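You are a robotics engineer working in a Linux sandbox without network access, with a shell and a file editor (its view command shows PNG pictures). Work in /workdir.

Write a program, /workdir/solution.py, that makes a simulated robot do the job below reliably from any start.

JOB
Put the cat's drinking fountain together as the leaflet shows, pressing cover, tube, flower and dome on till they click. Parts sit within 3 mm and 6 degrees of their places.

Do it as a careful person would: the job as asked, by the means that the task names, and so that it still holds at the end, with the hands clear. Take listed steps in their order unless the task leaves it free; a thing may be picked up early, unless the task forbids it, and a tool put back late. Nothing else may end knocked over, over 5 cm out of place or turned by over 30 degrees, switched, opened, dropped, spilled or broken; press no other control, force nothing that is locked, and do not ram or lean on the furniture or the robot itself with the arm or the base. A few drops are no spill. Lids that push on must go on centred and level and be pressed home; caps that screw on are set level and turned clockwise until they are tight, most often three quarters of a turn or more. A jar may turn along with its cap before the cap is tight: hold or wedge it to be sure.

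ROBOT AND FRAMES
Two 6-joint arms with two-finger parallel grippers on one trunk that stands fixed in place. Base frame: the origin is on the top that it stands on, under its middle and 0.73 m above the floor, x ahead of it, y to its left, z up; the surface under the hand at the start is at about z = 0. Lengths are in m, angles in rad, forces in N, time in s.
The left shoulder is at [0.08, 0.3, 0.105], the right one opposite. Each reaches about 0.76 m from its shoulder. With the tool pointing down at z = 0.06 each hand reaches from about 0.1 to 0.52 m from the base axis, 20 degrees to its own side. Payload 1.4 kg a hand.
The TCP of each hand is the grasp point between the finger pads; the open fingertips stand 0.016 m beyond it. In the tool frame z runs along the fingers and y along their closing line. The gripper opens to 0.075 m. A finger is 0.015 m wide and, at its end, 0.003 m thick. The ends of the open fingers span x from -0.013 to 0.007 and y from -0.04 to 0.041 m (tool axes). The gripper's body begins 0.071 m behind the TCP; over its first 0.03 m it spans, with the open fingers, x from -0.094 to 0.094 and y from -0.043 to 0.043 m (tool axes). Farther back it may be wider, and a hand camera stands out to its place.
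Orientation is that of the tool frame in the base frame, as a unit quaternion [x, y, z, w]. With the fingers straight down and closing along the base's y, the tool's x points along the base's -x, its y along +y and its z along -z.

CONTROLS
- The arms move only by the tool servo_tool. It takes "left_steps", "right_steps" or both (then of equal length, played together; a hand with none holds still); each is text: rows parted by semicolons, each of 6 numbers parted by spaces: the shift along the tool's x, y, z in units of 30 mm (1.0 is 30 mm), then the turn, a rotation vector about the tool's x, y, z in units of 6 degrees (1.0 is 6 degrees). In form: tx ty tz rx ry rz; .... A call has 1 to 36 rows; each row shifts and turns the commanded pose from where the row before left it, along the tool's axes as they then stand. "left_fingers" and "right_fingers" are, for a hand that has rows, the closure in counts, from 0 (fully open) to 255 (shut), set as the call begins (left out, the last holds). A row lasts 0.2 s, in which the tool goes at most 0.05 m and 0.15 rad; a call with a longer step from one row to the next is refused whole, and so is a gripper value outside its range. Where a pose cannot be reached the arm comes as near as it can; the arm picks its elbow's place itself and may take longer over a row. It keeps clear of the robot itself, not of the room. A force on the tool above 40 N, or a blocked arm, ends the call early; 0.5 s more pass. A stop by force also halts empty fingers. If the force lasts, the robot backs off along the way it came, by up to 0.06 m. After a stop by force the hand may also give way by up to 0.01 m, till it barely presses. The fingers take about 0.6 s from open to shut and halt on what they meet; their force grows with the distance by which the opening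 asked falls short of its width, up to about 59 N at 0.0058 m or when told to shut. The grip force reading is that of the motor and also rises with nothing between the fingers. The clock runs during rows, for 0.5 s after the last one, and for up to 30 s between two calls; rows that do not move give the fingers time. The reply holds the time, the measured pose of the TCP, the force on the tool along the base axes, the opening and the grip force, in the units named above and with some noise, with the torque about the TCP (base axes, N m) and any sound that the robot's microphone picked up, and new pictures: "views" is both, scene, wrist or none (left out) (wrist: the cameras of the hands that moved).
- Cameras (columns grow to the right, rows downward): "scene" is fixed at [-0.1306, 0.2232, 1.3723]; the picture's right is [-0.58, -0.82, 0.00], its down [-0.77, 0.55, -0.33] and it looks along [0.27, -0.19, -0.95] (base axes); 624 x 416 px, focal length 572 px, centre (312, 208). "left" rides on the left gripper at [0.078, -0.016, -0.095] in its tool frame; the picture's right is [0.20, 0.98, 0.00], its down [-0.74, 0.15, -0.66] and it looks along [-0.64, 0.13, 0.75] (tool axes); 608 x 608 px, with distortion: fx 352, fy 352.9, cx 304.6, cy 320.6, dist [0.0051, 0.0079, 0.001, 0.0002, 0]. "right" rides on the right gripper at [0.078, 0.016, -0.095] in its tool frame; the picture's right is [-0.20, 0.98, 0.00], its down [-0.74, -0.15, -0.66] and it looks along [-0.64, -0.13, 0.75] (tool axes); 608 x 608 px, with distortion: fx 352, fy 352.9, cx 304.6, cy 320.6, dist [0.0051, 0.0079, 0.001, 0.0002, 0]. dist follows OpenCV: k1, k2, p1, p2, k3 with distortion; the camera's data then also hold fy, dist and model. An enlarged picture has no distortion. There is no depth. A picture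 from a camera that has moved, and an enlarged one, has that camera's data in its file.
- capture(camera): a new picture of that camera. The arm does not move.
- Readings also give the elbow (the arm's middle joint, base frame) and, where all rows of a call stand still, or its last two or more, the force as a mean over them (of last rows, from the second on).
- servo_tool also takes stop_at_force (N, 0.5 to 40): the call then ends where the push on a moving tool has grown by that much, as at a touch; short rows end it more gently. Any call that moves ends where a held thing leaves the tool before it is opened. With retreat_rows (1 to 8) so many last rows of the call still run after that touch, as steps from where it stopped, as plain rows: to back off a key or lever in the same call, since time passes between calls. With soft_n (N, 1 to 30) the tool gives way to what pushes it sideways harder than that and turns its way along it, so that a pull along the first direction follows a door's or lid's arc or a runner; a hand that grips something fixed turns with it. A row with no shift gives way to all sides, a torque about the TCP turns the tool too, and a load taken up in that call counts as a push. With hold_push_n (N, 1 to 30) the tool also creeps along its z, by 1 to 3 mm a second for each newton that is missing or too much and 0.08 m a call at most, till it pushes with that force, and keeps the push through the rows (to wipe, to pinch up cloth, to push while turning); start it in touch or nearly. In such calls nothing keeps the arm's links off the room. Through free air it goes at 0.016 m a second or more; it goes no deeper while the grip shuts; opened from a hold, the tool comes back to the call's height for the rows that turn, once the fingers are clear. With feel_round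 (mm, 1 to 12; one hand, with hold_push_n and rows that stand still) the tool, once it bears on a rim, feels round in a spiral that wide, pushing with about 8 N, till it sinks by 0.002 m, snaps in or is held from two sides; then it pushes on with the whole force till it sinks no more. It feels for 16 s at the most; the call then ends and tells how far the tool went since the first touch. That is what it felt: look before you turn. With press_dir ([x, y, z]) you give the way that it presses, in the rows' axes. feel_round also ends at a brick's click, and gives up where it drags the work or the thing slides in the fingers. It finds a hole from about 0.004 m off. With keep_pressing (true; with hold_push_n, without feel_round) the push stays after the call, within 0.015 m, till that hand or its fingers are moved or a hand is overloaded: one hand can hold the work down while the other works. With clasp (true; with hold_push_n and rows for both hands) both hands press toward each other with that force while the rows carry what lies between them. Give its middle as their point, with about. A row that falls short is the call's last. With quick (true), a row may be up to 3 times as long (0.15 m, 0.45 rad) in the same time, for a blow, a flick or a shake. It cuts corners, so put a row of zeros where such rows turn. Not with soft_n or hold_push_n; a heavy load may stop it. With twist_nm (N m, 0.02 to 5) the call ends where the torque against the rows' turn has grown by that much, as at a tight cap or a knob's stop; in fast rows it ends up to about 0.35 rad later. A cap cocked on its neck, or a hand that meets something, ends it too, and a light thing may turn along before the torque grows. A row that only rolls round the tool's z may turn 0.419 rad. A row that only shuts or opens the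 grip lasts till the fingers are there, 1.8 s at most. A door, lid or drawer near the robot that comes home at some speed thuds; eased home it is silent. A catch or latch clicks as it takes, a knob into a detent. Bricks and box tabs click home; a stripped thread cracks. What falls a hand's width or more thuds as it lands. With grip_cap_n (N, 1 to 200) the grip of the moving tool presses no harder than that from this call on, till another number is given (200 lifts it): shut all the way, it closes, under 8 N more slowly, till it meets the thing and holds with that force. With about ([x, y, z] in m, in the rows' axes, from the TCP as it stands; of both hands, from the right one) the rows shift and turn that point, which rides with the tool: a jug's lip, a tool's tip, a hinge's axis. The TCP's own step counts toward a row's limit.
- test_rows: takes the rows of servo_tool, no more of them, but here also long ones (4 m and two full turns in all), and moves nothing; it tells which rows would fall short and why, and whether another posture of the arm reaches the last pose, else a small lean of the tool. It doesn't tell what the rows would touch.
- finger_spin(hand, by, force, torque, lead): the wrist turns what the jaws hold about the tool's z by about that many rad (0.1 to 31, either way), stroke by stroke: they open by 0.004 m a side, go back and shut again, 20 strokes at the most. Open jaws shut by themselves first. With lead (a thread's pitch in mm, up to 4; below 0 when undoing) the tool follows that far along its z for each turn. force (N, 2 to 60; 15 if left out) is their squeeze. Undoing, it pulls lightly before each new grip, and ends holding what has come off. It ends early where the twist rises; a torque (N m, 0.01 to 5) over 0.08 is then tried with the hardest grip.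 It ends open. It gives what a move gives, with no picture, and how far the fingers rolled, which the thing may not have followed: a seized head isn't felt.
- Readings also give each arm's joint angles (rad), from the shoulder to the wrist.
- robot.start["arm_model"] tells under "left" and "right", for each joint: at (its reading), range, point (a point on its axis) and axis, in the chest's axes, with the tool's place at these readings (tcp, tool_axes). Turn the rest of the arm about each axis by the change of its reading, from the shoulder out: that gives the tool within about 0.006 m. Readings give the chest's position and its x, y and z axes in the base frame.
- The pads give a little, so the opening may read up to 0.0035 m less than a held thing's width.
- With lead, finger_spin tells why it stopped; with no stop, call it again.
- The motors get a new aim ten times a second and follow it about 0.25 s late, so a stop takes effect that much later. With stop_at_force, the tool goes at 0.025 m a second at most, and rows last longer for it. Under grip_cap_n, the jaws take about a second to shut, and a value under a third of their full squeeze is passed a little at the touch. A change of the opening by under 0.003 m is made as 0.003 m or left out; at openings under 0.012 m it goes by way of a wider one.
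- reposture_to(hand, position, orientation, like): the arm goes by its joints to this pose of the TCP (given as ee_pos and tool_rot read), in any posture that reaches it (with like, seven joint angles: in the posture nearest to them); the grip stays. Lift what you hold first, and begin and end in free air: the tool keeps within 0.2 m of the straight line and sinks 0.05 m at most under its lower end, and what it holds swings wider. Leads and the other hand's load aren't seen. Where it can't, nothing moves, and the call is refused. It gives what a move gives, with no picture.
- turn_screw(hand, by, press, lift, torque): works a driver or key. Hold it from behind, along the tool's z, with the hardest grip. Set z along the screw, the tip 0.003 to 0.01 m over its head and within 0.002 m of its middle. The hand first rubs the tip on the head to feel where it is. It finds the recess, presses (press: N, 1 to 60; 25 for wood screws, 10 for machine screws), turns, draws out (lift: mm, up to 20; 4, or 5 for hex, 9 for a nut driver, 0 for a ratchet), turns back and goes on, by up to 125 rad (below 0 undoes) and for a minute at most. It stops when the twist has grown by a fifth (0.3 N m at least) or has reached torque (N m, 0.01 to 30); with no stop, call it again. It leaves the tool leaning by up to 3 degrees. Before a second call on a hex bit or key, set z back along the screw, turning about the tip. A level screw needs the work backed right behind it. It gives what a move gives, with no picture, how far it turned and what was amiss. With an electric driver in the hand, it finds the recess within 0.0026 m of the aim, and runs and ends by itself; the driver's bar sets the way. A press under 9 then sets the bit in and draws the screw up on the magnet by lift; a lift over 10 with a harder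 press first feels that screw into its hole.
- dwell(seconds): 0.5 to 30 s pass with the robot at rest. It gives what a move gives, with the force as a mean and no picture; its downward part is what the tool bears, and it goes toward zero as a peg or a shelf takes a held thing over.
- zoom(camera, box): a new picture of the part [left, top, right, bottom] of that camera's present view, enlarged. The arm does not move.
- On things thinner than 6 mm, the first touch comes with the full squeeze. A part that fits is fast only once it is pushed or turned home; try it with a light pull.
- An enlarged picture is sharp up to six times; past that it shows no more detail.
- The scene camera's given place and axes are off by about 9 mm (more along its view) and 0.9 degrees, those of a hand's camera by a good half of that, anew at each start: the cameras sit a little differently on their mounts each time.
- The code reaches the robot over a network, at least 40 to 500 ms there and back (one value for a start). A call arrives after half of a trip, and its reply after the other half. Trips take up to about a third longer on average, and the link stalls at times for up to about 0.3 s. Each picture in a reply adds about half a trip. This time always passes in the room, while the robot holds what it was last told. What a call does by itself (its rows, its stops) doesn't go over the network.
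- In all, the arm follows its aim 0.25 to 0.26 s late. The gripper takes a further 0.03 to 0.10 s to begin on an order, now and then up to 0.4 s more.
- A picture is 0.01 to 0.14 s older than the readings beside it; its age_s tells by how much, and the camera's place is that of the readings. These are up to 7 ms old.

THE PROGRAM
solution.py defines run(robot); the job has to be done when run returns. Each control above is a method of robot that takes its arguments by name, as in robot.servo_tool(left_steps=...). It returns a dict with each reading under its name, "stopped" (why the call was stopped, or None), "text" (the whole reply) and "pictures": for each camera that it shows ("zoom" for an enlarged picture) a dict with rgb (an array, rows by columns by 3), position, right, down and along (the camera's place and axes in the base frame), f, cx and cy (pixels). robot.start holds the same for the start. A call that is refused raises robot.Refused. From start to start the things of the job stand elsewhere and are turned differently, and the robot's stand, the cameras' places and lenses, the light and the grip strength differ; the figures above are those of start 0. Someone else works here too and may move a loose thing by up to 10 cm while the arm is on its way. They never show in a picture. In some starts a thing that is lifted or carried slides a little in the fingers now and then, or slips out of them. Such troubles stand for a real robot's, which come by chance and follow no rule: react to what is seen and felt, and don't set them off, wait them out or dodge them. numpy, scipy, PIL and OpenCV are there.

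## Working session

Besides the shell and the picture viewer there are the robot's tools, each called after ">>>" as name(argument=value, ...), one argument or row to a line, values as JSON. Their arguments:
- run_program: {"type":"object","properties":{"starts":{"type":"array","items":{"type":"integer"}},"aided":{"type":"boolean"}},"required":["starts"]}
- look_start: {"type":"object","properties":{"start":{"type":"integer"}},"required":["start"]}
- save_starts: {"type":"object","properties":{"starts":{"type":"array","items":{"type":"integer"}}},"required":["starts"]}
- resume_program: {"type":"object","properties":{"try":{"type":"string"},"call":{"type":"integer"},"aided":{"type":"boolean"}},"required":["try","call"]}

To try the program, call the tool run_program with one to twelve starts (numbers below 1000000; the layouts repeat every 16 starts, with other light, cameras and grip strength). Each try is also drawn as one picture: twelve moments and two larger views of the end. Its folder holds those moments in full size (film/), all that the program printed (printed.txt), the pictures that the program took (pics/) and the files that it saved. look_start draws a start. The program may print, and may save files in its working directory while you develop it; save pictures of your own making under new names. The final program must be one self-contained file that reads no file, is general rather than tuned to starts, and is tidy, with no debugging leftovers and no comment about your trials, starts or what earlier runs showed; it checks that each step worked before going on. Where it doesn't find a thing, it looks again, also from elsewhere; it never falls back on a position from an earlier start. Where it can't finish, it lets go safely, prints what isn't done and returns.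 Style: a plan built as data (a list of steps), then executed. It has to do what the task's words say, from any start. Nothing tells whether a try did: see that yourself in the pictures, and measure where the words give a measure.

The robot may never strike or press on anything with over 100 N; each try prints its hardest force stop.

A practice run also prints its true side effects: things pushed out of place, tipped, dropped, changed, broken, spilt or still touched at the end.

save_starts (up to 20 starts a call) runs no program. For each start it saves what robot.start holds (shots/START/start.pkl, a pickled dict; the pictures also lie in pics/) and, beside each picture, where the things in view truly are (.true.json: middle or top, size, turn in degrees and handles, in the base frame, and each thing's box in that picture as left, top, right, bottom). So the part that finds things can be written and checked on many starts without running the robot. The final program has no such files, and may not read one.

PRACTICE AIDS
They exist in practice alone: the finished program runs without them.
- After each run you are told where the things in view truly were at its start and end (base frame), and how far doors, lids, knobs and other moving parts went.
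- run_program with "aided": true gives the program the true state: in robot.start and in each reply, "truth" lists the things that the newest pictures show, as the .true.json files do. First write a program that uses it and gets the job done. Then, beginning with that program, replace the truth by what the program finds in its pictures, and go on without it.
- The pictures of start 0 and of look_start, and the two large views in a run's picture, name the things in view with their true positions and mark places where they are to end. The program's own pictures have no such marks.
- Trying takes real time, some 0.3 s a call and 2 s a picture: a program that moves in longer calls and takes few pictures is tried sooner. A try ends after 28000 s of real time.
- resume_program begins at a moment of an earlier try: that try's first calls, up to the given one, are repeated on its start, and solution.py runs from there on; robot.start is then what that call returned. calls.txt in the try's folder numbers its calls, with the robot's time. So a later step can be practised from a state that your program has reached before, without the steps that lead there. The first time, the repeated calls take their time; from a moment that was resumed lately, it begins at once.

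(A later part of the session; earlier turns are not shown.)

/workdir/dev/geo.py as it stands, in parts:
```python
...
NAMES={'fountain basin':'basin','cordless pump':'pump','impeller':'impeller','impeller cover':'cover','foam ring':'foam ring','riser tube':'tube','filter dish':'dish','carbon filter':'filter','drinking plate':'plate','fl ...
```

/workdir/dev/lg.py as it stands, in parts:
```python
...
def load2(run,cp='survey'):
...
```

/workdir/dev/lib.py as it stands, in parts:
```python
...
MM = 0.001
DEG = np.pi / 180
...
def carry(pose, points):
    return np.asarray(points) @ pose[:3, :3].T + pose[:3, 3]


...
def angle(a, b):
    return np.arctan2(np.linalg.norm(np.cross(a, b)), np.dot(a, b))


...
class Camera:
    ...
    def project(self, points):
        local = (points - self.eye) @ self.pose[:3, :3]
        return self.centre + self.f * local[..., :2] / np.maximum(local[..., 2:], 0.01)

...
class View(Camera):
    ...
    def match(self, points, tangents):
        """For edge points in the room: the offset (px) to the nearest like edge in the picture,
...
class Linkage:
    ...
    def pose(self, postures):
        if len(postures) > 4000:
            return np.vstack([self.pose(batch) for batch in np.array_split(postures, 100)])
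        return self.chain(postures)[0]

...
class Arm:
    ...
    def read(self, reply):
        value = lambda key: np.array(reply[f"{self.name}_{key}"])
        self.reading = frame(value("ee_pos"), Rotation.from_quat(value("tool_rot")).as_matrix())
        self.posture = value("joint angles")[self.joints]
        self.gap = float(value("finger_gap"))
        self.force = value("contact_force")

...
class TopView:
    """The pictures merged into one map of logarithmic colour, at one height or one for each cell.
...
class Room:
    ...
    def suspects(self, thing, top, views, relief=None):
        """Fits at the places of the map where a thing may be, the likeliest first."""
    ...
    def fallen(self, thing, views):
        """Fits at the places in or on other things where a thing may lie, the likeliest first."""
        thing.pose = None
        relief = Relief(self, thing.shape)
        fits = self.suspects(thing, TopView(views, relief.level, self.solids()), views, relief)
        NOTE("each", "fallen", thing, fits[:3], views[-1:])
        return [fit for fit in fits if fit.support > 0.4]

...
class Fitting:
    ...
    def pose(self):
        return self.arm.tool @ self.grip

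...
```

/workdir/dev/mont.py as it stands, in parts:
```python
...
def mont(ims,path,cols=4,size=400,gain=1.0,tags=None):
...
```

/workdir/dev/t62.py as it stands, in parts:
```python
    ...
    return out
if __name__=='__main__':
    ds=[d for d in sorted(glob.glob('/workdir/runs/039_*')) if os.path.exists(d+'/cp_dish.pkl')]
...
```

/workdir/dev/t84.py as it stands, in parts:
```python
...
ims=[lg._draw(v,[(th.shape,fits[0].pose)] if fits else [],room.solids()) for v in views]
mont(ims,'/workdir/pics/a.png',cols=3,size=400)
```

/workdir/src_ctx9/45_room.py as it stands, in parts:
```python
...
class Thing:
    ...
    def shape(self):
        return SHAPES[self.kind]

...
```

```bash
cd /workdir && for s in 176 177 178 179 180 181 182 183; do echo "=== $s"; awk '/DROP/{p=1} p' runs/046_start$s/notes.txt | grep -E "DROP|^[a-z ]+: |STEP|truth" | cut -c1-140 | sed 's/ real .*//' ; done
```

```text
=== 176
#96 t173 DROP pump [-16.4   1.6  77.1]
pump: the pump has slipped out of the fingers
pump: no more tours
pump: no more tours
#274 t698 STEP pump True
   truth [([0.375, -0.014, 0.032], 0)]
#299 t751 DROP cover [-15.8  -8.5  75.7]
cover: the cover has slipped out of the fingers
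#381 t927 STEP cover True
   truth [([0.375, -0.014, 0.055], 0)]
#461 t1068 DROP foam ring [-37.1 -39.4 111.2]
foam ring: the foam ring has slipped out of the fingers
foam ring: no more tours
foam ring: no more tours
foam ring: no more tours
#598 t1542 STEP foam ring False
   truth [([0.345, -0.047, 0.043], 138)]
#676 t1715 STEP tube True
   truth [([0.375, -0.014, 0.086], 0)]
#697 t1754 DROP dish [ 46.   83.5 140.8]
dish: the dish has slipped out of the fingers
=== 177
#332 t593 DROP dish [ 42.3  59.4 150.6]
dish: the dish has slipped out of the fingers
dish: no more tours
dish: no more tours
#495 t1003 STEP dish True
   truth [([0.376, -0.015, 0.072], 0)]
#522 t1050 DROP filter [ 11.5 -64.7 100.2]
first filter: the filter has slipped out of the fingers
first filter: no more tours
first filter: no more tours
first filter: no more tours
#577 t1194 STEP first filter False
   truth [([0.243, 0.307, 0.019], 0), ([0.388, -0.118, 0.043], 90)]
#605 t1268 DROP filter [ 33.9  32.9 149.9]
second filter: the filter has slipped out of the fingers
second filter: no more tours
second filter: no more tours
second filter: no more tours
#662 t1430 STEP second filter False
   truth [([0.472, 0.036, 0.044], 68), ([0.388, -0.118, 0.043], 90)]
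#694 t1508 DROP plate [  35.2 -128.6  147.9]
plate: the plate has slipped out of the fingers
#762 t1633 STEP plate True
   truth [([0.375, -0.016, 0.09], 0)]
=== 178
#276 t495 DROP dish [ 43.   60.5 147.6]
dish: the dish has slipped out of the fingers
dish: no more tours
#393 t835 STEP dish True
   truth [([0.374, -0.014, 0.072], 0)]
first filter: the right arm's move ended early (None)
#463 t978 STEP first filter True
   truth [([0.382, 0.023, 0.073], 0), ([0.201, -0.358, 0.039], 1)]
#519 t1094 DROP filter [-25.5  68.9 135.1]
second filter: the filter has slipped out of the fingers
second filter: the fingers did not close on the filter
second filter: the fingers did not close on the filter
second filter: the fingers did not close on the filter
#614 t1296 STEP second filter False
   truth [([0.382, 0.023, 0.073], 0), ([0.201, -0.358, 0.039], 1)]
#648 t1364 DROP plate [ 26.8 -79.5 139.5]
plate: the plate has slipped out of the fingers
#727 t1521 STEP plate True
   truth [([0.375, -0.016, 0.09], 0)]
=== 179
#307 t528 DROP filter [ 6.6 37.2 93.5]
first filter: the filter has slipped out of the fingers
#373 t641 STEP first filter True
   truth [([0.381, 0.021, 0.073], 0), ([0.202, -0.323, 0.019], 0)]
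#423 t719 STEP plate True
   truth [([0.374, -0.016, 0.09], 0)]
#451 t764 DROP flower [-40.5  26.1 129.1]
flower: the flower has slipped out of the fingers
flower: the flower does not sit in its place
flower: the flower does not sit in its place
flower: the flower does not sit in its place
#685 t1173 STEP flower False
   truth [([0.375, -0.014, 0.122], 0)]
=== 180
#422 t855 DROP filter [ 12.3  83.1 153.8]
second filter: the filter has slipped out of the fingers
#526 t1058 STEP second filter True
   truth [([0.317, 0.137, 0.038], 0), ([0.194, -0.334, 0.019], 0)]
#553 t1109 DROP plate [ 31.4 -95.5 143.7]
plate: the plate has slipped out of the fingers
#626 t1261 STEP plate True
   truth [([0.375, -0.015, 0.09], 0)]
flower: the flower does not sit in its place
flower: the flower does not sit in its place
=== 181
#153 t248 DROP impeller [-22.6 -65.2 103.7]
impeller: the impeller has slipped out of the fingers
impeller: the impeller is no longer where it was
impeller: the impeller is no longer where it was
#267 t462 STEP impeller True
   truth [([0.376, -0.016, 0.041], 0)]
#333 t576 STEP cover True
   truth [([0.376, -0.015, 0.055], 0)]
#413 t715 STEP tube True
   truth [([0.376, -0.015, 0.086], 0)]
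#439 t758 DROP dish [ 45.5 103.3 134.2]
dish: the dish has slipped out of the fingers
#506 t902 STEP dish True
   truth [([0.375, -0.015, 0.072], 0)]
#535 t956 DROP filter [ -2.5 -99.7 109.8]
first filter: the filter has slipped out of the fingers
first filter: no more tours
first filter: no more tours
first filter: no more tours
#711 t1497 STEP first filter False
   truth [([0.243, 0.307, 0.019], 0), ([0.35, -0.117, 0.043], 90)]
#747 t1569 DROP plate [  35.3 -128.   146.5]
plate: the plate has slipped out of the fingers
=== 182
#281 t496 DROP plate [  47.1 -133.2  150.7]
plate: the plate has slipped out of the fingers
#347 t618 STEP plate True
   truth [([0.374, -0.015, 0.09], 0)]
#371 t661 DROP flower [-10.5  36.9 127.3]
flower: the flower has slipped out of the fingers
flower: the flower does not sit in its place
flower: the flower does not sit in its place
flower: the flower does not sit in its place
#575 t1024 STEP flower False
   truth [([0.374, -0.015, 0.12], 0)]
=== 183
#147 t243 DROP cover [-56.5 -23.3 128.5]
cover: the cover has slipped out of the fingers
#246 t471 STEP cover True
   truth [([0.376, -0.015, 0.055], 0)]
#271 t517 DROP foam ring [-33.  -51.4 116.7]
foam ring: the foam ring has slipped out of the fingers
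foam ring: no more tours
foam ring: no more tours
foam ring: no more tours
#399 t885 STEP foam ring False
   truth [([0.352, -0.053, 0.042], 143)]
#478 t1044 STEP tube True
   truth [([0.376, -0.015, 0.086], 0)]
#505 t1094 DROP plate [ 29.  -70.3 140.1]
plate: the plate has slipped out of the fingers
#576 t1228 STEP plate True
   truth [([0.375, -0.015, 0.09], 0)]
flower: the right arm's push ended early (None)
#654 t1386 DROP flower [-15.7  32.4 126.7]
flower: the flower has slipped out of the fingers
flower: the flower does not sit in its place
flower: the flower does not sit in its place
#840 t1735 STEP flower False
   truth [([0.376, -0.015, 0.122], 0)]
```

```bash
cd /workdir/dev && cat > drops.py <<'E'
"""dataset of look_about picture sets after drops"""
from lg import *
import lg,re as _re
cv2.setNumThreads(1)
P=lambda *a: (sys.stdout.write(' '.join(map(str,a))+'\n'),sys.stdout.flush())
def cases(s,tag='046'):
    run=f'{tag}_start{s}'; L=open(f'/workdir/runs/{run}/notes.txt').read().split('\n'); cp='survey'; cur=None; out=[]; seen=set()
    for l in L:
        m=_re.match(r'CHECKPOINT (.*) call',l)
        if m:
            for c in out:
                if c.get('name') is None: c['name']=m[1]
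            cp=m[1].replace(' ','_'); cur=None
        m=_re.match(r'#(\d+) t\d+ DROP ([a-z ]+) \[(.*)\]',l)
        if m: cur=dict(kind=m[2],at=np.array(m[3].split(),float)*MM,drop=int(m[1]))
        m=_re.match(r'#(\d+) t\d+ (suspect|fallen)',l)
        if m and cur and int(m[1]) not in seen: 
            seen.add(int(m[1])); out.append(dict(cur,run=run,cp=cp,n=int(m[1])))
    return out
_c={}
def load_case(c):
    key=c['run'],c['cp']
    if key not in _c: _c.clear(); _c[key]=load2(c['run'],c['cp'])
    w,out,R=_c[key]; room=w.room
    for a in w.arms: a.held=None
    th=room[c.get('name') or c['kind']]; th.pose=None; th.fitted=False; th.last_seen=room.basin.pose[:3,3]+c['at']
    ns=[n for n in sorted(out) if c['drop']<n<=c['n']]; caps=[n for n in ns if R[n][0]=='capture']
    if not caps or caps[-1]!=ns[-1]-1: return None
    ns=[n for k in caps[-3:] for n in (k,k+1)]
    tr=dict(out[ns[-1]][1])
    ts=[t for n in sorted(R) if c['drop']+2<n<c['n']+12 for t in R[n][2].get('truth') or [] if NAMES.get(t['name'])==th.kind and np.linalg.norm((t['centre']-th.last_seen)[:2])<.17]
    if not ts: return None
    t=ts[len(ts)//2] if False else ts[0]
    return w,th,[out[n][0]() for n in ns],t
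def err(th,pose,t):
    m=carry(pose,Z*th.shape.height/2); return (m-t['centre'])/MM,angle(pose[:3,2],Z)/DEG
def good(th,pose,t):
    e,tl=err(th,pose,t); d=abs(tl-t['tilt'])
    if len(th.shape.flips)>1: d=min(d,abs(180-tl-t['tilt']))
    return np.linalg.norm(e)<(11 if th.kind!='filter' else 16) and d<14
if __name__=='__main__':
    from mont import *
    ims=[];tags=[]
    for spec in sys.argv[1:]:
        s,kind,k=spec.split(':'); c=[c for c in cases(s) if c['kind'].startswith(kind) and load_case(c)][int(k)]
        w,th,views,t=load_case(c); P(spec,c['n'],t['centre'],t['tilt'])
        for v in views[1::2]:
            a=np.clip(v.rgb*(150/max(40,np.percentile(v.rgb,85))),0,255).astype(np.uint8); u=v.project(np.array(t['centre'])); cv2.circle(a,tuple(map(int,u)),3,(255,0,0),-1); ims.append(a); tags.append(spec)
    mont(ims,'/workdir/pics/a.png',cols=6,size=260,tags=tags)
E
python drops.py 172:pump:0 174:imp:0 173:cov:0 175:cov:0 176:foam:0 183:foam:0 177:fil:0 181:fil:0; cat ../src/15_parts.py
```

```text
172:pump:0 117 [0.374, 0.038, 0.038] 90
174:imp:0 225 [0.321, -0.026, 0.025] 75
173:cov:0 401 [0.333, 0.005, 0.029] 139
175:cov:0 297 [0.338, 0.015, 0.029] 139
176:foam:0 481 [0.345, -0.047, 0.043] 138
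183:foam:0 290 [0.352, -0.053, 0.042] 143
177:fil:0 541 [0.387, -0.118, 0.043] 90
181:fil:0 554 [0.356, -0.117, 0.043] 90

def spun(polygon, count, first=0.0):
    """Copies of a flat polygon, turned evenly about the origin."""
    return [np.array(polygon) @ turn(Z * (first + 2 * np.pi * k / count))[:2, :2].T
            for k in range(count)]


def bar(start, end, width):
    return [(start, -width / 2), (end, -width / 2), (end, width / 2), (start, width / 2)]


def arc(radius, least_x, count):
    return polar(radius, np.linspace(-1, 1, count) * np.arccos(least_x / radius))


PETAL = [(11, -4.9), (22, -10.45), (31, -9.4), (37, -4), (37, 4), (31, 9.4), (22, 10.45), (11, 4.9)]
FILTER_OFFSET = 37.0        # from the fountain's axis to the middle of a filter
SLOTS = [slot for k, slot in enumerate(spun(bar(30, 64.5, 2.5), 18, -60 * DEG)) if k % 9 < 7]
HALF_RING = np.vstack([arc(70.5, 3.7, 25), arc(21.8, 3.7, 13)[::-1]]) - [FILTER_OFFSET, 0]

BOARD_TOP = 9 * MM

SHAPES = {
    "board": Shape(slabs=[(bar(-165, 165, 740), 0, 9)], fold=2),
    "holder": Shape([(5.3, 0), (13, 0), (13, 8), (6.3, 8), (5.3, 7)], faint=(0, 4)),
    "peg": Shape([(0, 0), (4.3, 0), (4.3, 12.5), (3.5, 14), (0, 14)], faint=(2,)),
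    "basin": Shape([(0, 0), (89, 0), (90, 2), (90, 76), (85.8, 76), (85, 61.7), (78.7, 61.7),
                    (78, 13), (74.5, 9), (26.2, 8.5), (26.2, 14.5), (22.2, 14.5), (22.2, 8.5), (0, 8.5)],
                   faint=(2, 7, 8)),
    "pump": Shape([(0, 0), (21, 1.4), (21, 26), (12.5, 26), (12.5, 29), (10.2, 29), (10.2, 26),
                   (7.1, 26), (5.55, 24.5), (5.55, 11), (0, 11)], faint=(7, 9)),
    "impeller": Shape([(0, 0), (4.3, 0), (5.15, 0.6), (5.15, 14.1), (9, 14.1), (9, 15.65),
                       (3, 15.65), (3, 24.25), (0, 24.25)], faint=(3, 6),
                      slabs=[(vane, 15.65, 23.6) for vane in spun(bar(3, 8.95, 1.25), 6)], fold=6),
    "cover": Shape([(0, 0), (16.5, 0), (16.5, 13), (15.5, 14), (5, 14), (5, 22.5), (4, 24),
                    (2.9, 24), (0, 24)], faint=(5,)),
    "foam ring": Shape([(23, 0), (29, 0), (29, 19), (21.6, 19), (21.6, 1.4)], faint=(0,)),
    "tube": Shape([(5.5, 0), (8.1, 0), (8.1, 58), (5.5, 58)], either_end=True),
    "dish": Shape([(9.4, 0), (74, 0), (74, 12), (83.5, 12), (83.5, 14), (73, 14), (72, 3.5),
                   (19, 3.5), (19, 25), (9.4, 25)],
                  slabs=[(wall, 3.5, 12) for wall in spun(bar(19, 72, 3), 2, 90 * DEG)],
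                  marks=[np.c_[slot, np.full(4, 3.5)] for slot in SLOTS], fold=2),
    "filter": Shape(slabs=[(HALF_RING, 0, 8.6), (bar(6.1, 9.9, 24), 8.6, 20)], fold=1),
    "plate": Shape([(9.25, 7), (82, 7), (82, 0), (84, 0), (84, 7), (90, 7), (90, 10), (17, 10),
                    (17, 24), (9.25, 24)]),
    "flower": Shape([(8.3, 0), (12, 0), (12, 26), (4.95, 26), (4.95, 8), (8.3, 8)], faint=(4, 5),
                    slabs=[(petal, 8.5, 10.5) for petal in spun(PETAL, 6)], fold=6),
    "dome": Shape([(0, 0), (16, 0), (16, 8.2), (14.5, 12), (12.2, 14.5), (7.8, 16.5), (4.4, 17.6),
                   (0, 18)], faint=(3, 4, 5, 6)),
}
```

View /workdir/pics/a.png

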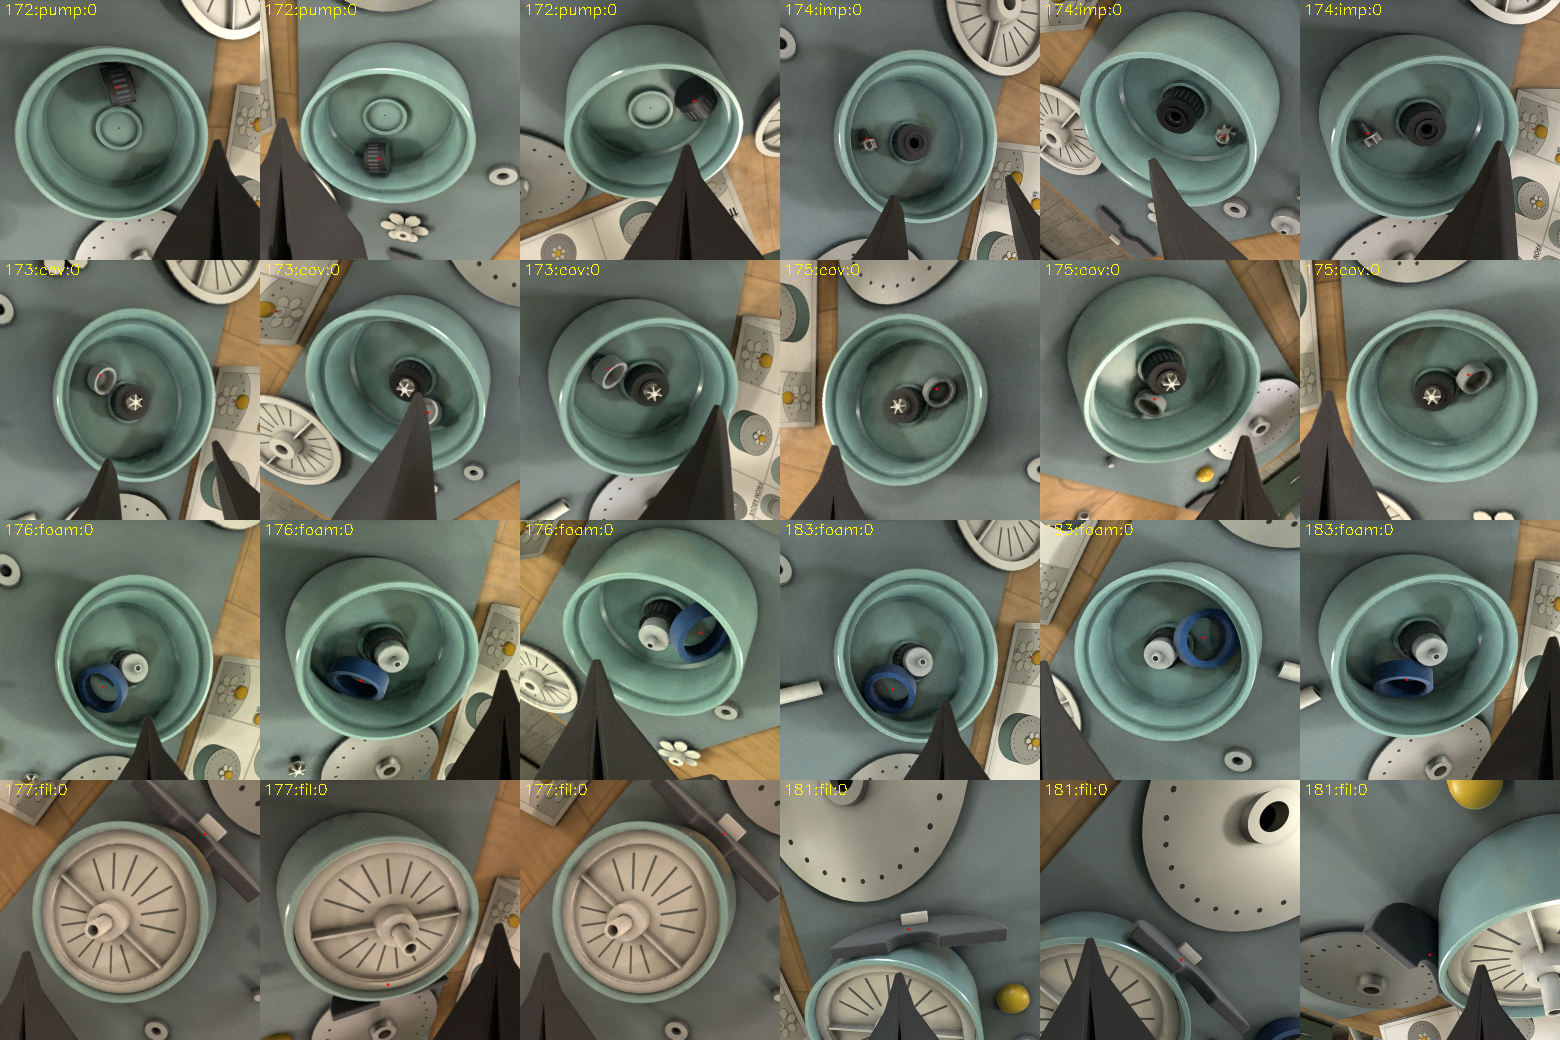

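```bash
cd /workdir && cat src/25_fit.py; sed -n 1,75p src/10_shape.py; grep -l "slipped" runs/0[34]*/notes.txt runs/043*/printed.txt | grep -v 04[456]_ | while read f; do echo $f; grep -B3 -m1 "slipped" $f | cut -c1-150; done
```

```text
@dataclass
class Fit:
    pose: np.ndarray
    support: float          # the share of the expected edges that the pictures show
    count: int              # how many edge points were expected in view
    doubt: np.ndarray       # covariance of the pose


def doubt_of(shift, tilt, spin=0.0, axes=np.eye(3), pivot=(0, 0, 0)):
    """The covariance of a pose: it may shift along the room's axes, and tilt and spin about
    its own, round a point of its own."""
    spreads = np.r_[np.broadcast_to(shift, 3), np.broadcast_to(tilt, 2), spin] + 2e-5
    effect = np.eye(6)
    effect[:3, 3:], effect[3:, 3:] = np.cross(axes @ pivot, axes.T).T, axes
    return effect @ np.diag(spreads ** 2) @ effect.T


def doubt_along(axes, shifts, turns, lever=(0, 0, 0)):
    """The covariance of a pose that may shift along the given axes, and turn about them round
    a point at the end of the lever."""
    effect = np.kron(np.eye(2), axes)
    effect[:3, 3:] = np.cross(lever, axes.T).T
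    return effect @ np.diag(np.r_[shifts, turns] ** 2) @ effect.T


def root(matrix):
    """The symmetric square root of a covariance or of its inverse."""
    values, vectors = np.linalg.eigh(matrix)
    return vectors * np.sqrt(np.maximum(values, 0)) @ vectors.T


def grain(view, pose):
    """How many pixels a model's edge may be off: one, or more where the picture is very fine."""
    return max(1.0, 0.13 * MM * view.f / np.linalg.norm(pose[:3, 3] - view.eye))


def edge_terms(view, points, tangents, pose):
    """Offsets and distances of model edges from the picture's, in grains; their slopes by the
    pose; and how much each point counts, which is less where its edge is seen end on."""
    placed, tangents = carry(pose, points), tangents @ pose[:3, :3].T
    offsets, distance, slope = (term / grain(view, pose) for term in view.match(placed, tangents))
    counts = 1 - np.sum(tangents * unit(placed - view.eye), 1) ** 2
    return offsets, distance, np.c_[slope, np.cross(placed - pose[:3, 3], slope)], counts


def refine(views, shape, pose, prior, doubt, others=(), reach=5.0):
    """Pulls the model's edges onto the nearest edges of the pictures."""
    belief = np.linalg.inv(doubt)
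    for k, width in enumerate(np.r_[np.geomspace(reach, 1.5, 7), 1.5, 1.5]):
        if k % 4 == 0:
            edges = [view.visible_edges(shape, pose, others) for view in views]
            if sum(len(points) for points, _ in edges) < 12:
                return Fit(pose, 0.0, 0, doubt)
        terms = [edge_terms(view, *seen, pose) for view, seen in zip(views, edges) if len(seen[0])]
        offsets, distance, slope, counts = map(np.concatenate, zip(*terms))
        weights = counts * np.maximum(1 - (distance / width) ** 2, 0) ** 2
        weights *= min(1, 60 / (weights.sum() + 1)) / (0.3 * width) ** 2
        knowledge = belief + slope.T @ (slope * weights[:, None])
        pull = slope.T @ (weights * offsets) + belief @ between(pose, prior)
        pose = nudged(pose, np.linalg.solve(knowledge, pull))
    support = np.sum(counts * np.exp(-0.5 * distance ** 2)) / (counts.sum() + 5)
    return Fit(pose, float(support), counts.sum(), np.linalg.inv(knowledge))


def search(view, shape, prior, doubt, others=(), keep=4, draws=1200):
    """Likely poses within the doubt round the prior, found by a swarm of trial poses."""
    random = np.random.default_rng(0)
    points, tangents = view.visible_edges(shape, prior, others)
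    if len(points) < 12:
        return []
    _, _, slope, counts = edge_terms(view, points, tangents, prior)
    chosen = np.argsort(random.exponential(size=len(counts)) / (counts + 1e-6))[:130]
    points, tangents, slope = points[chosen], tangents[chosen], slope[chosen]
    sensitivity, belief = slope.T @ slope / len(points), np.linalg.inv(doubt)
    normals = view.edge_normals(carry(prior, points), tangents @ prior[:3, :3].T)
    bins = np.round(np.arctan2(normals[:, 1], normals[:, 0]) / np.pi * View.BINS).astype(int) % View.BINS
    arms, pixel = points @ prior[:3, :3].T, grain(view, prior)
    steps = random.standard_normal((draws, 6)) @ root(doubt)
    widest = np.clip(np.sqrt(np.trace(sensitivity @ doubt)) / 3, 2.5, 14)
    for width in np.geomspace(widest, 1.8, 5):
        turns = Rotation.from_rotvec(steps[:, 3:]).as_matrix()
        pixels = view.project(arms @ turns.transpose(0, 2, 1) + (prior[:3, 3] + steps[:, :3])[:, None])
        columns, rows = np.moveaxis(np.clip(pixels + 0.5, 0, view.size - 1).astype(int), -1, 0)
        scores = np.mean(np.exp(-0.5 * (view.gaps[bins, rows, columns] / (4 * width * pixel)) ** 2), 1)
        scores -= 0.004 * np.sum(steps @ belief * steps, 1)
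        best = steps[np.argsort(-scores)[:draws // 12]]
        jitter = root(np.linalg.inv(sensitivity / (0.4 * width) ** 2 + 4 * belief))
        steps = np.repeat(best, 12, 0)
        steps = np.vstack([best, steps + random.standard_normal(steps.shape) @ jitter])
    found = []
    for step in best:
        if all((step - other) @ sensitivity @ (step - other) > 2.5 ** 2 for other in found):
            found.append(step)
    return [nudged(prior, step) for step in found[:keep]]


def locate(views, shape, prior, doubt, others=(), keep=4):
    """The best fit of a shape within the doubt round the prior; the first view leads."""
    starts = search(views[0], shape, prior, doubt, others, keep) or [prior]
    fits = [refine(views, shape, start, prior, doubt, others) for start in starts]
    belief = np.linalg.inv(doubt)

    def merit(fit):
        step = between(prior, fit.pose)
        return fit.support - 0.004 * step @ belief @ step
    return max(fits, key=merit)


def fuse(prior, doubt, fits):
    """The pose that agrees best with several independent fits."""
    weights = [np.linalg.inv(fit.doubt) for fit in fits]
    knowledge = np.linalg.inv(doubt) + sum(weights)
    pull = sum((weight @ between(prior, fit.pose) for weight, fit in zip(weights, fits)), np.zeros(6))
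    return nudged(prior, np.linalg.solve(knowledge, pull)), np.linalg.inv(knowledge)

# ---------------------------------------------------------------- shapes of things

def along(line, spacing):
    """Evenly spaced points of a chain of straight pieces, each followed by its tangent."""
    pieces = np.diff(line, axis=0)
    ends = np.r_[0, np.cumsum(np.linalg.norm(pieces, axis=1))]
    count = max(2, int(ends[-1] / spacing))
    at = (np.arange(count) + 0.5) / count * ends[-1]
    piece = np.searchsorted(ends, at) - 1
    tangents = unit(pieces)[piece]
    return np.c_[line[piece] + tangents * (at - ends[piece])[:, None], tangents]


def around(radius, z, spacing):
    """Evenly spaced points of a level circle, each followed by its tangent."""
    a = np.linspace(0, 2 * np.pi, max(24, int(2 * np.pi * radius / spacing)), endpoint=False)
    return np.c_[polar(radius, a), 0 * a + z, polar(1, a + np.pi / 2), 0 * a]


class Raster:
    """A filled polygon (mm), a little shrunk, for quick inside tests."""
    CELL = 0.2

    def __init__(self, polygon):
        self.low = polygon.min(0) - 1
        size = ((polygon.max(0) + 1 - self.low) / self.CELL).astype(int) + 1
        cells = np.zeros(size[::-1], np.uint8)
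        cv2.fillPoly(cells, [np.round((polygon - self.low) / self.CELL).astype(np.int32)], 1)
        self.cells = cv2.erode(cells, np.ones((5, 5), np.uint8)).astype(bool)

    def holds(self, a, b):
        column = np.clip((a - self.low[0]) / self.CELL + 0.5, 0, self.cells.shape[1] - 1)
        row = np.clip((b - self.low[1]) / self.CELL + 0.5, 0, self.cells.shape[0] - 1)
        return self.cells[row.astype(int), column.astype(int)]


class Shape:
    """A rigid thing, given in mm, with its origin under its middle and z up.

    profile: closed outline (radius, z) of the turned body; faint: the indices of its corners
    that show only in outline; slabs: upright prisms (polygon, bottom, top); marks: further
    lines; fold: how often the shape repeats in a full turn (0: it is round).
    """

    def __init__(self, profile=(), faint=(), slabs=(), marks=(), fold=0, either_end=False):
        self.fold = fold
        self.profile = np.array(profile, float).reshape(-1, 2)
        self.rings = [p for i, p in enumerate(self.profile) if p[0] > 0 and i not in faint]
        self.body = None
        if len(self.profile):
            self.body = Raster(np.where(self.profile == 0, [-1, 0], self.profile))
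        self.slabs = [(Raster(np.array(p, float)), low, top) for p, low, top in slabs]
        self.lines = [np.array(mark, float) for mark in marks]
        for polygon, low, top in slabs:
            loop = np.vstack([polygon, polygon[:1]])
            self.lines += [np.c_[loop, np.full(len(loop), z)] for z in (low, top)]
            sides = unit(np.diff(loop, axis=0))
            sharp = np.sum(sides * np.roll(sides, 1, 0), 1) < 0.5
            self.lines += [np.array([[*p, low], [*p, top]]) for p in loop[:-1][sharp]]
        corners = [around(r, z, 100)[:, :3] for r, z in self.profile] + self.lines
        self.corners = np.vstack(corners) * MM
        self.radius = np.linalg.norm(self.corners[:, :2], axis=1).max()
        self.height = self.corners[:, 2].max()
        self.flips = [np.eye(4)] + [frame(self.height * Z, turn(np.pi * X))] * either_end
        self.spacing = np.clip(self.radius / MM / 22, 0.7, 6)
        self.fixed_edges = np.vstack([along(line, self.spacing) for line in self.lines]
                                     + [around(r, z, self.spacing) for r, z in self.rings])
        self.skin = self._skin(min(3.0, 2 * self.spacing)) * MM
        outward = unit(np.roll(self.profile, -1, 0) - self.profile)[:, ::-1] * [1, -1]
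        self.shoulders = [(around(*self.profile[i], self.spacing), outward[[i - 1, i]])
                          for i in faint if np.linalg.det(outward[[i - 1, i]]) > 0]

    def _skin(self, spacing):
        """Points all over its surface."""
runs/035_start96/notes.txt
#276 t544 grip foam ring sup 0.07 n312 err[222.7 207.5  68.8] tilt 4.6/12 pic 48 [ 4.2  1.   0.  -1.2  4.7  0.1]
#276 t544 grip foam ring sup 0.09 n334 err[220.4 212.3  63.1] tilt 5.1/12 pic 49 [ 7.6  0.5  5.9 -1.2 -4.6 -0.4]
#276 t544 grip foam ring sup 0.09 n331 err[220.1 213.4  65.4] tilt 2.8/12 pic 50 [ 9.3  0.7  3.8 -1.5 -2.  -0.3]
foam ring: the foam ring has slipped out of the fingers
runs/038_start99/notes.txt
#253 t490 compare l pic 43 0.61/86 0.28/21 [-0.9 -1.3  1.4] [ 0.1 -7.3  0.3 -8.  -3.4 -0.1]
#254 t490 compare r pic 44 0.26/240 0.75/221 [ 1.3  0.3 -1.1] [-0.5 -2.5 -2.9 -2.9 -4.2 -0.1]
#255 t490 grip foam ring sup 0.26 n269 err[ 0.3 -0.3  1.4] tilt 5.1/11 pic 45 [ 4.4 -0.4 -0.   4.8 -0.1 -1.1]
foam ring: the foam ring has slipped out of the fingers
runs/041_start132/notes.txt
#630 t1028 reached [ 0.8  0.6  2.  -0.1 -0.2 -0.1]
#631 t1031 gap 0.0372
#633 t1035   !! stopped in row 3 (left hand): the held thing left the tool; the commanded pose is now the measured one None
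dish: the dish has slipped out of the fingers
runs/041_start136/notes.txt
#600 t1108 grip tube sup 0.85 n141 err[-0.8 -0.9  2. ] tilt 89.7/90 pic 64 [-1.   0.1  2.1 -0.2 -1.8  0.4]
#600 t1108 meeting [0.01, 0.07, 2.31, 1.14, 0.43, 1.11] [0.92, -0.19, 2.1, 0.37, 0.98, -1.61] 3.4567
#602 t1115   !! stopped in row 14 (left hand): the held thing left the tool; the commanded pose is now the measured one thud
tube: the tube has slipped out of the fingers
runs/041_start142/notes.txt
#694 t1129 reached [-0.3 -0.1  1.1 -0.  -0.2  0. ]
#695 t1132 gap 0.0333
#697 t1135   !! stopped in row 3 (right hand): the held thing left the tool; the commanded pose is now the measured one None
plate: the plate has slipped out of the fingers
runs/042_start151/notes.txt
#647 t1246 reached [ 0.  -0.9 -0.3  0.   0.2 -0.2]
#648 t1250 gap 0.0372
#649 t1252   !! stopped in row 3 (left hand): the held thing left the tool; the commanded pose is now the measured one None
dish: the dish has slipped out of the fingers
runs/042_start152/notes.txt
#740 t1450 gap 0.0334
#743 t1453 grip plate sup 0.78 n126 err[ 2.6 -0.2  0.9] tilt 0.6/0 pic 161 [-0.4 -0.2 -0.5  0.2 -0.2 -0.1]
#747 t1462   !! stopped in row 4 (right hand): the held thing left the tool; the commanded pose is now the measured one None
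plate: the plate has slipped out of the fingers
runs/043_start165/printed.txt
impeller: the impeller has slipped out of the fingers
```

```bash
cd /workdir && cp -r src src_ctx13 && cd dev && cat > t86.py <<'E'
from drops import *
for s in sys.argv[1:]:
    s,*kinds=s.split(':')
    for c in cases(s):
        if kinds and not c['kind'].startswith(tuple(kinds)): continue
        x=load_case(c)
        if not x: continue
        w,th,views,t=x; room=w.room; t0=time.process_time()
        f=lambda fits:' '.join('%s%.2f'%('*' if good(th,q.pose,t) else '~' if np.linalg.norm(err(th,q.pose,t)[0][:2])<25 else '',q.support) for q in fits)
        a=f(room.suspects(th,TopView(views,.02),views)[:3]) if os.environ.get('S') else ''; t1=time.process_time()
        fits=room.fallen(th,views)
        P(s,c['n'],th.kind,((t['centre']-room.basin.pose[:3,3])/MM).round(),t['tilt'],'| S',a,'| F',f(fits),'| %.0fs'%(time.process_time()-t1),*([err(th,fits[0].pose,t)[0].round(),round(err(th,fits[0].pose,t)[1])] if fits else []))
E
(S=1 python t86.py 172 173 174 175 176 > /tmp/a.txt 2>&1 & S=1 python t86.py 177 178 179 180 181 182 183 > /tmp/b.txt 2>&1; wait); cat /tmp/a.txt /tmp/b.txt
```

```text
Still running in the background as job /tmp/bash_jobs.1000/a5ffa6d8d9d9 (pid 9780).
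```

```bash
cd /workdir; cat /tmp/bash_jobs.1000/a5ffa6d8d9d9/rc 2>/dev/null; cat /tmp/a.txt /tmp/b.txt; ps aux | grep t86 | head -3; cmp final_A.py solution.py && echo "solution.py = final_A"
```

```text
0
172 117 pump [-2. 56. 29.] 90 | S 0.30 0.31 0.30 | F 0.49 0.47 0.45 | 29s [-166.  227.   -7.] 147
172 171 pump [-2. 56. 29.] 90 | S 0.42 0.27 0.32 | F 0.47 0.45 0.44 0.42 | 31s [ 57. 172.  -4.] 38
172 207 pump [-2. 56. 29.] 90 | S 0.50 0.47 0.44 | F 0.51 0.45 0.40 | 22s [-145.  238.   -8.] 160
173 118 pump [-25.  28.  26.] 12 | S 0.50 0.42 0.35 | F *0.70 | 11s [-0. -2.  1.] 11
173 238 impeller [-85.  69.   8.] 75 | S ~0.35 0.20 0.19 | F *0.53 0.51 | 54s [ 1.  1. 11.] 82
173 401 cover [-41.  19.  20.] 139 | S 0.46 0.45 0.29 | F 0.50 0.52 0.45 | 33s [40. -7. -3.] 142
173 436 cover [-41.  19.  20.] 139 | S 0.51 0.41 0.40 | F 0.63 0.53 0.43 | 29s [ 135. -278.  -13.] 115
174 115 pump [-30. -25.  26.] 11 | S 0.51 0.49 0.46 | F *0.80 | 11s [-1.  0.  2.] 11
174 225 impeller [-53. -12.  16.] 75 | S 0.49 0.36 0.29 | F *0.56 | 50s [-2. -2.  8.] 75
174 261 impeller [-53. -12.  16.] 75 | S 0.53 0.41 0.28 | F  | 62s
174 300 impeller [-53. -12.  16.] 75 | S 0.47 0.52 0.31 | F 0.44 | 50s [135. 210.  19.] 177
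174 370 cover [-10.  63.  25.] 90 | S 0.33 0.48 0.39 | F 0.67 | 14s [  -4. -272.    7.] 1
174 412 cover [-10.  63.  25.] 90 | S 0.56 0.48 0.43 | F 0.67 | 14s [  -4. -272.    7.] 1
174 448 cover [-10.  63.  25.] 90 | S 0.40 0.40 0.37 | F *0.74 0.41 0.42 | 15s [ 2. -9.  0.] 90
174 499 cover [-10.  63.  25.] 90 | S 0.31 0.28 0.28 | F 0.42 0.42 ~0.41 0.47 0.42 | 32s [17. 77. 11.] 58
175 162 impeller [-23.  24.  21.] 27 | S 0.43 0.38 0.35 | F 0.43 | 78s [ 74. 172.  -9.] 92
175 205 impeller [-23.  24.  21.] 27 | S 0.40 0.31 0.22 | F 0.55 0.53 0.53 | 69s [114. 230.  17.] 149
175 297 cover [-39. -19.  20.] 139 | S 0.65 | F 0.69 0.55 | 25s [ 57. 256.   7.] 129
175 333 cover [-39. -19.  20.] 139 | S 0.38 0.37 0.41 | F 0.61 0.59 0.54 | 27s [ 63. 236.   8.] 148
175 381 cover [-39. -19.  20.] 139 | S 0.51 0.48 0.42 | F 0.66 0.48 | 20s [123. 271.  12.] 176
176 116 pump [-33.  42.  29.] 90 | S 0.47 0.33 0.30 | F 0.62 0.53 0.44 0.41 | 34s [ 162. -236.   -0.] 129
176 159 pump [-33.  42.  29.] 90 | S 0.32 0.41 0.29 | F 0.58 ~0.46 0.54 | 32s [ 160. -232.    3.] 129
176 208 pump [-33.  42.  29.] 90 | S 0.37 0.34 0.34 | F *0.68 0.43 | 14s [-2.  1. -3.] 91
176 320 cover [-48. -25.  20.] 0 | S 0.49 0.24 0.25 | F *0.62 0.56 0.46 0.45 0.41 | 31s [ 1. -1.  0.] 0
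176 481 foam ring [-29. -34.  34.] 138 | S 0.44 0.43 0.36 | F ~0.66 | 12s [ 1. -1. -1.] 43
176 524 foam ring [-29. -34.  34.] 138 | S 0.42 0.35 0.31 | F ~0.66 | 12s [ 0. -1.  1.] 43
176 567 foam ring [-29. -34.  34.] 138 | S 0.80 0.39 0.30 | F ~0.56 0.40 | 19s [ 0. -1.  2.] 43
176 718 dish [ 63. 126.  54.] 36 | S 0.12 0.13 0.12 | F *0.76 | 6s [ 1. -0.  0.] 36
177 355 dish [60. 95. 67.] 52 | S 0.07 0.17 0.17 | F  | 21s
177 367 dish [60. 95. 67.] 52 | S 0.14 0.13 0.12 | F  | 26s
177 389 dish [60. 95. 67.] 52 | S 0.21 0.08 0.11 | F 0.51 | 19s [ -45. -442.  -40.] 19
177 414 dish [60. 95. 67.] 52 | S 0.12 0.13 0.13 | F  | 28s
177 436 dish [60. 95. 67.] 52 | S 0.80 | F 0.80 | 7s [-21.  83. -52.] 0
177 541 filter [  13. -104.   34.] 90 | S 0.16 0.27 0.22 | F  | 11s
177 559 filter [  13. -104.   34.] 90 | S 0.23 0.16 0.22 | F  | 12s
177 577 filter [  13. -104.   34.] 90 | S 0.17 0.29 0.21 | F  | 12s
177 626 filter [98. 50. 35.] 68 | S 0.26 0.24 0.23 | F  | 13s
177 644 filter [98. 50. 35.] 68 | S 0.25 0.20 0.19 | F  | 13s
177 662 filter [98. 50. 35.] 68 | S 0.27 0.21 0.18 | F  | 13s
177 719 plate [  39. -164.   49.] 28 | S ~0.19 0.04 0.10 | F *0.77 | 6s [-0. -0.  1.] 28
178 299 dish [ 65. 100.  61.] 45 | S 0.23 0.09 0.10 | F  | 28s
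178 311 dish [ 65. 100.  61.] 45 | S 0.14 0.13 0.08 | F  | 21s
178 332 dish [ 65. 100.  61.] 45 | S 0.15 0.11 0.08 | F *0.54 | 25s [ 2. -2.  2.] 45
178 344 dish [ 65. 100.  61.] 45 | S 0.18 ~0.14 0.09 | F *0.60 | 24s [ 1. -1.  3.] 45
178 540 filter [-83. 112.   8.] 166 | S ~0.14 0.23 0.12 | F ~0.61 0.49 0.40 | 13s [-1.  2.  7.] 15
178 673 plate [  34. -119.   58.] 36 | S 0.18 0.18 0.14 | F *0.83 | 6s [1. 1. 2.] 36
179 329 filter [15. 90. 86.] 0 | S 0.11 0.22 0.22 | F *0.71 | 10s [ 2. -1. -2.] 0
179 477 flower [-59.  36.  92.] 0 | S 0.44 0.41 0.37 | F *0.77 | 11s [-0.  1. -0.] 0
180 443 filter [  5. 144.  10.] 0 | S *0.64 | F *0.64 | 7s [ 5. -1. -0.] 0
180 579 plate [  39. -133.   53.] 31 | S ~0.08 0.08 0.10 | F *0.85 | 6s [ 0. -1.  1.] 31
181 172 impeller [  -3. -100.   12.] 180 | S *0.78 | F *0.78 0.51 0.46 | 38s [-0. -5.  5.] 180
181 458 dish [ 56. 133.  53.] 36 | S 0.09 0.08 0.07 | F *0.57 | 20s [ 1. -2.  2.] 35
181 554 filter [ -19. -101.   34.] 90 | S 0.41 0.36 0.32 | F 0.49 | 14s [ 121. -313.  -35.] 19
181 590 filter [ -19. -101.   34.] 90 | S 0.32 0.30 0.30 | F  | 17s
181 620 filter [ -19. -101.   34.] 90 | S 0.41 0.40 0.38 | F 0.49 | 12s [ 118. -315.  -36.] 19
181 656 filter [ -19. -101.   34.] 90 | S 0.14 0.22 0.23 | F  | 15s
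181 674 filter [ -19. -101.   34.] 90 | S 0.40 0.39 0.32 | F 0.51 | 15s [ 117. -314.  -36.] 19
181 704 filter [ -19. -101.   34.] 90 | S 0.27 0.25 0.25 | F 0.44 | 14s [236.  37. -34.] 4
181 772 plate [  42. -167.   44.] 24 | S ~0.21 0.17 0.05 | F *0.75 | 5s [-0. -3.  1.] 24
182 304 plate [  49. -174.   12.] 0 | S *0.88 | F *0.88 | 5s [ 2. -1.  0.] 0
182 399 flower [-13.  66.  92.] 0 | S 0.38 0.37 0.29 | F *0.76 | 12s [0. 2. 0.] 0
183 168 cover [-103.    9.   12.] 138 | S 0.49 0.33 0.40 | F *0.87 0.45 0.40 0.40 | 21s [-2. -0.  2.] 138
183 290 foam ring [-22. -39.  33.] 143 | S 0.53 0.40 0.28 | F ~0.65 | 17s [-2.  0. -1.] 37
183 327 foam ring [-22. -39.  33.] 143 | S 0.52 0.45 0.28 | F ~0.66 | 16s [-2.  0. -1.] 37
183 375 foam ring [-22. -39.  33.] 143 | S 0.75 0.55 0.27 | F ~0.65 | 11s [-2.  0. -1.] 37
183 531 plate [  39. -110.   61.] 39 | S ~0.28 ~0.21 0.14 | F ~0.85 0.41 | 6s [  6. -17.  -5.] 33
183 677 flower [-27.  47.  92.] 0 | S 0.45 0.26 0.26 | F *0.75 | 11s [-0. -1.  1.] 0
agent     9926  0.0  0.0   4320  2644 ?        S    22:51   0:00 grep t86
solution.py = final_A
```

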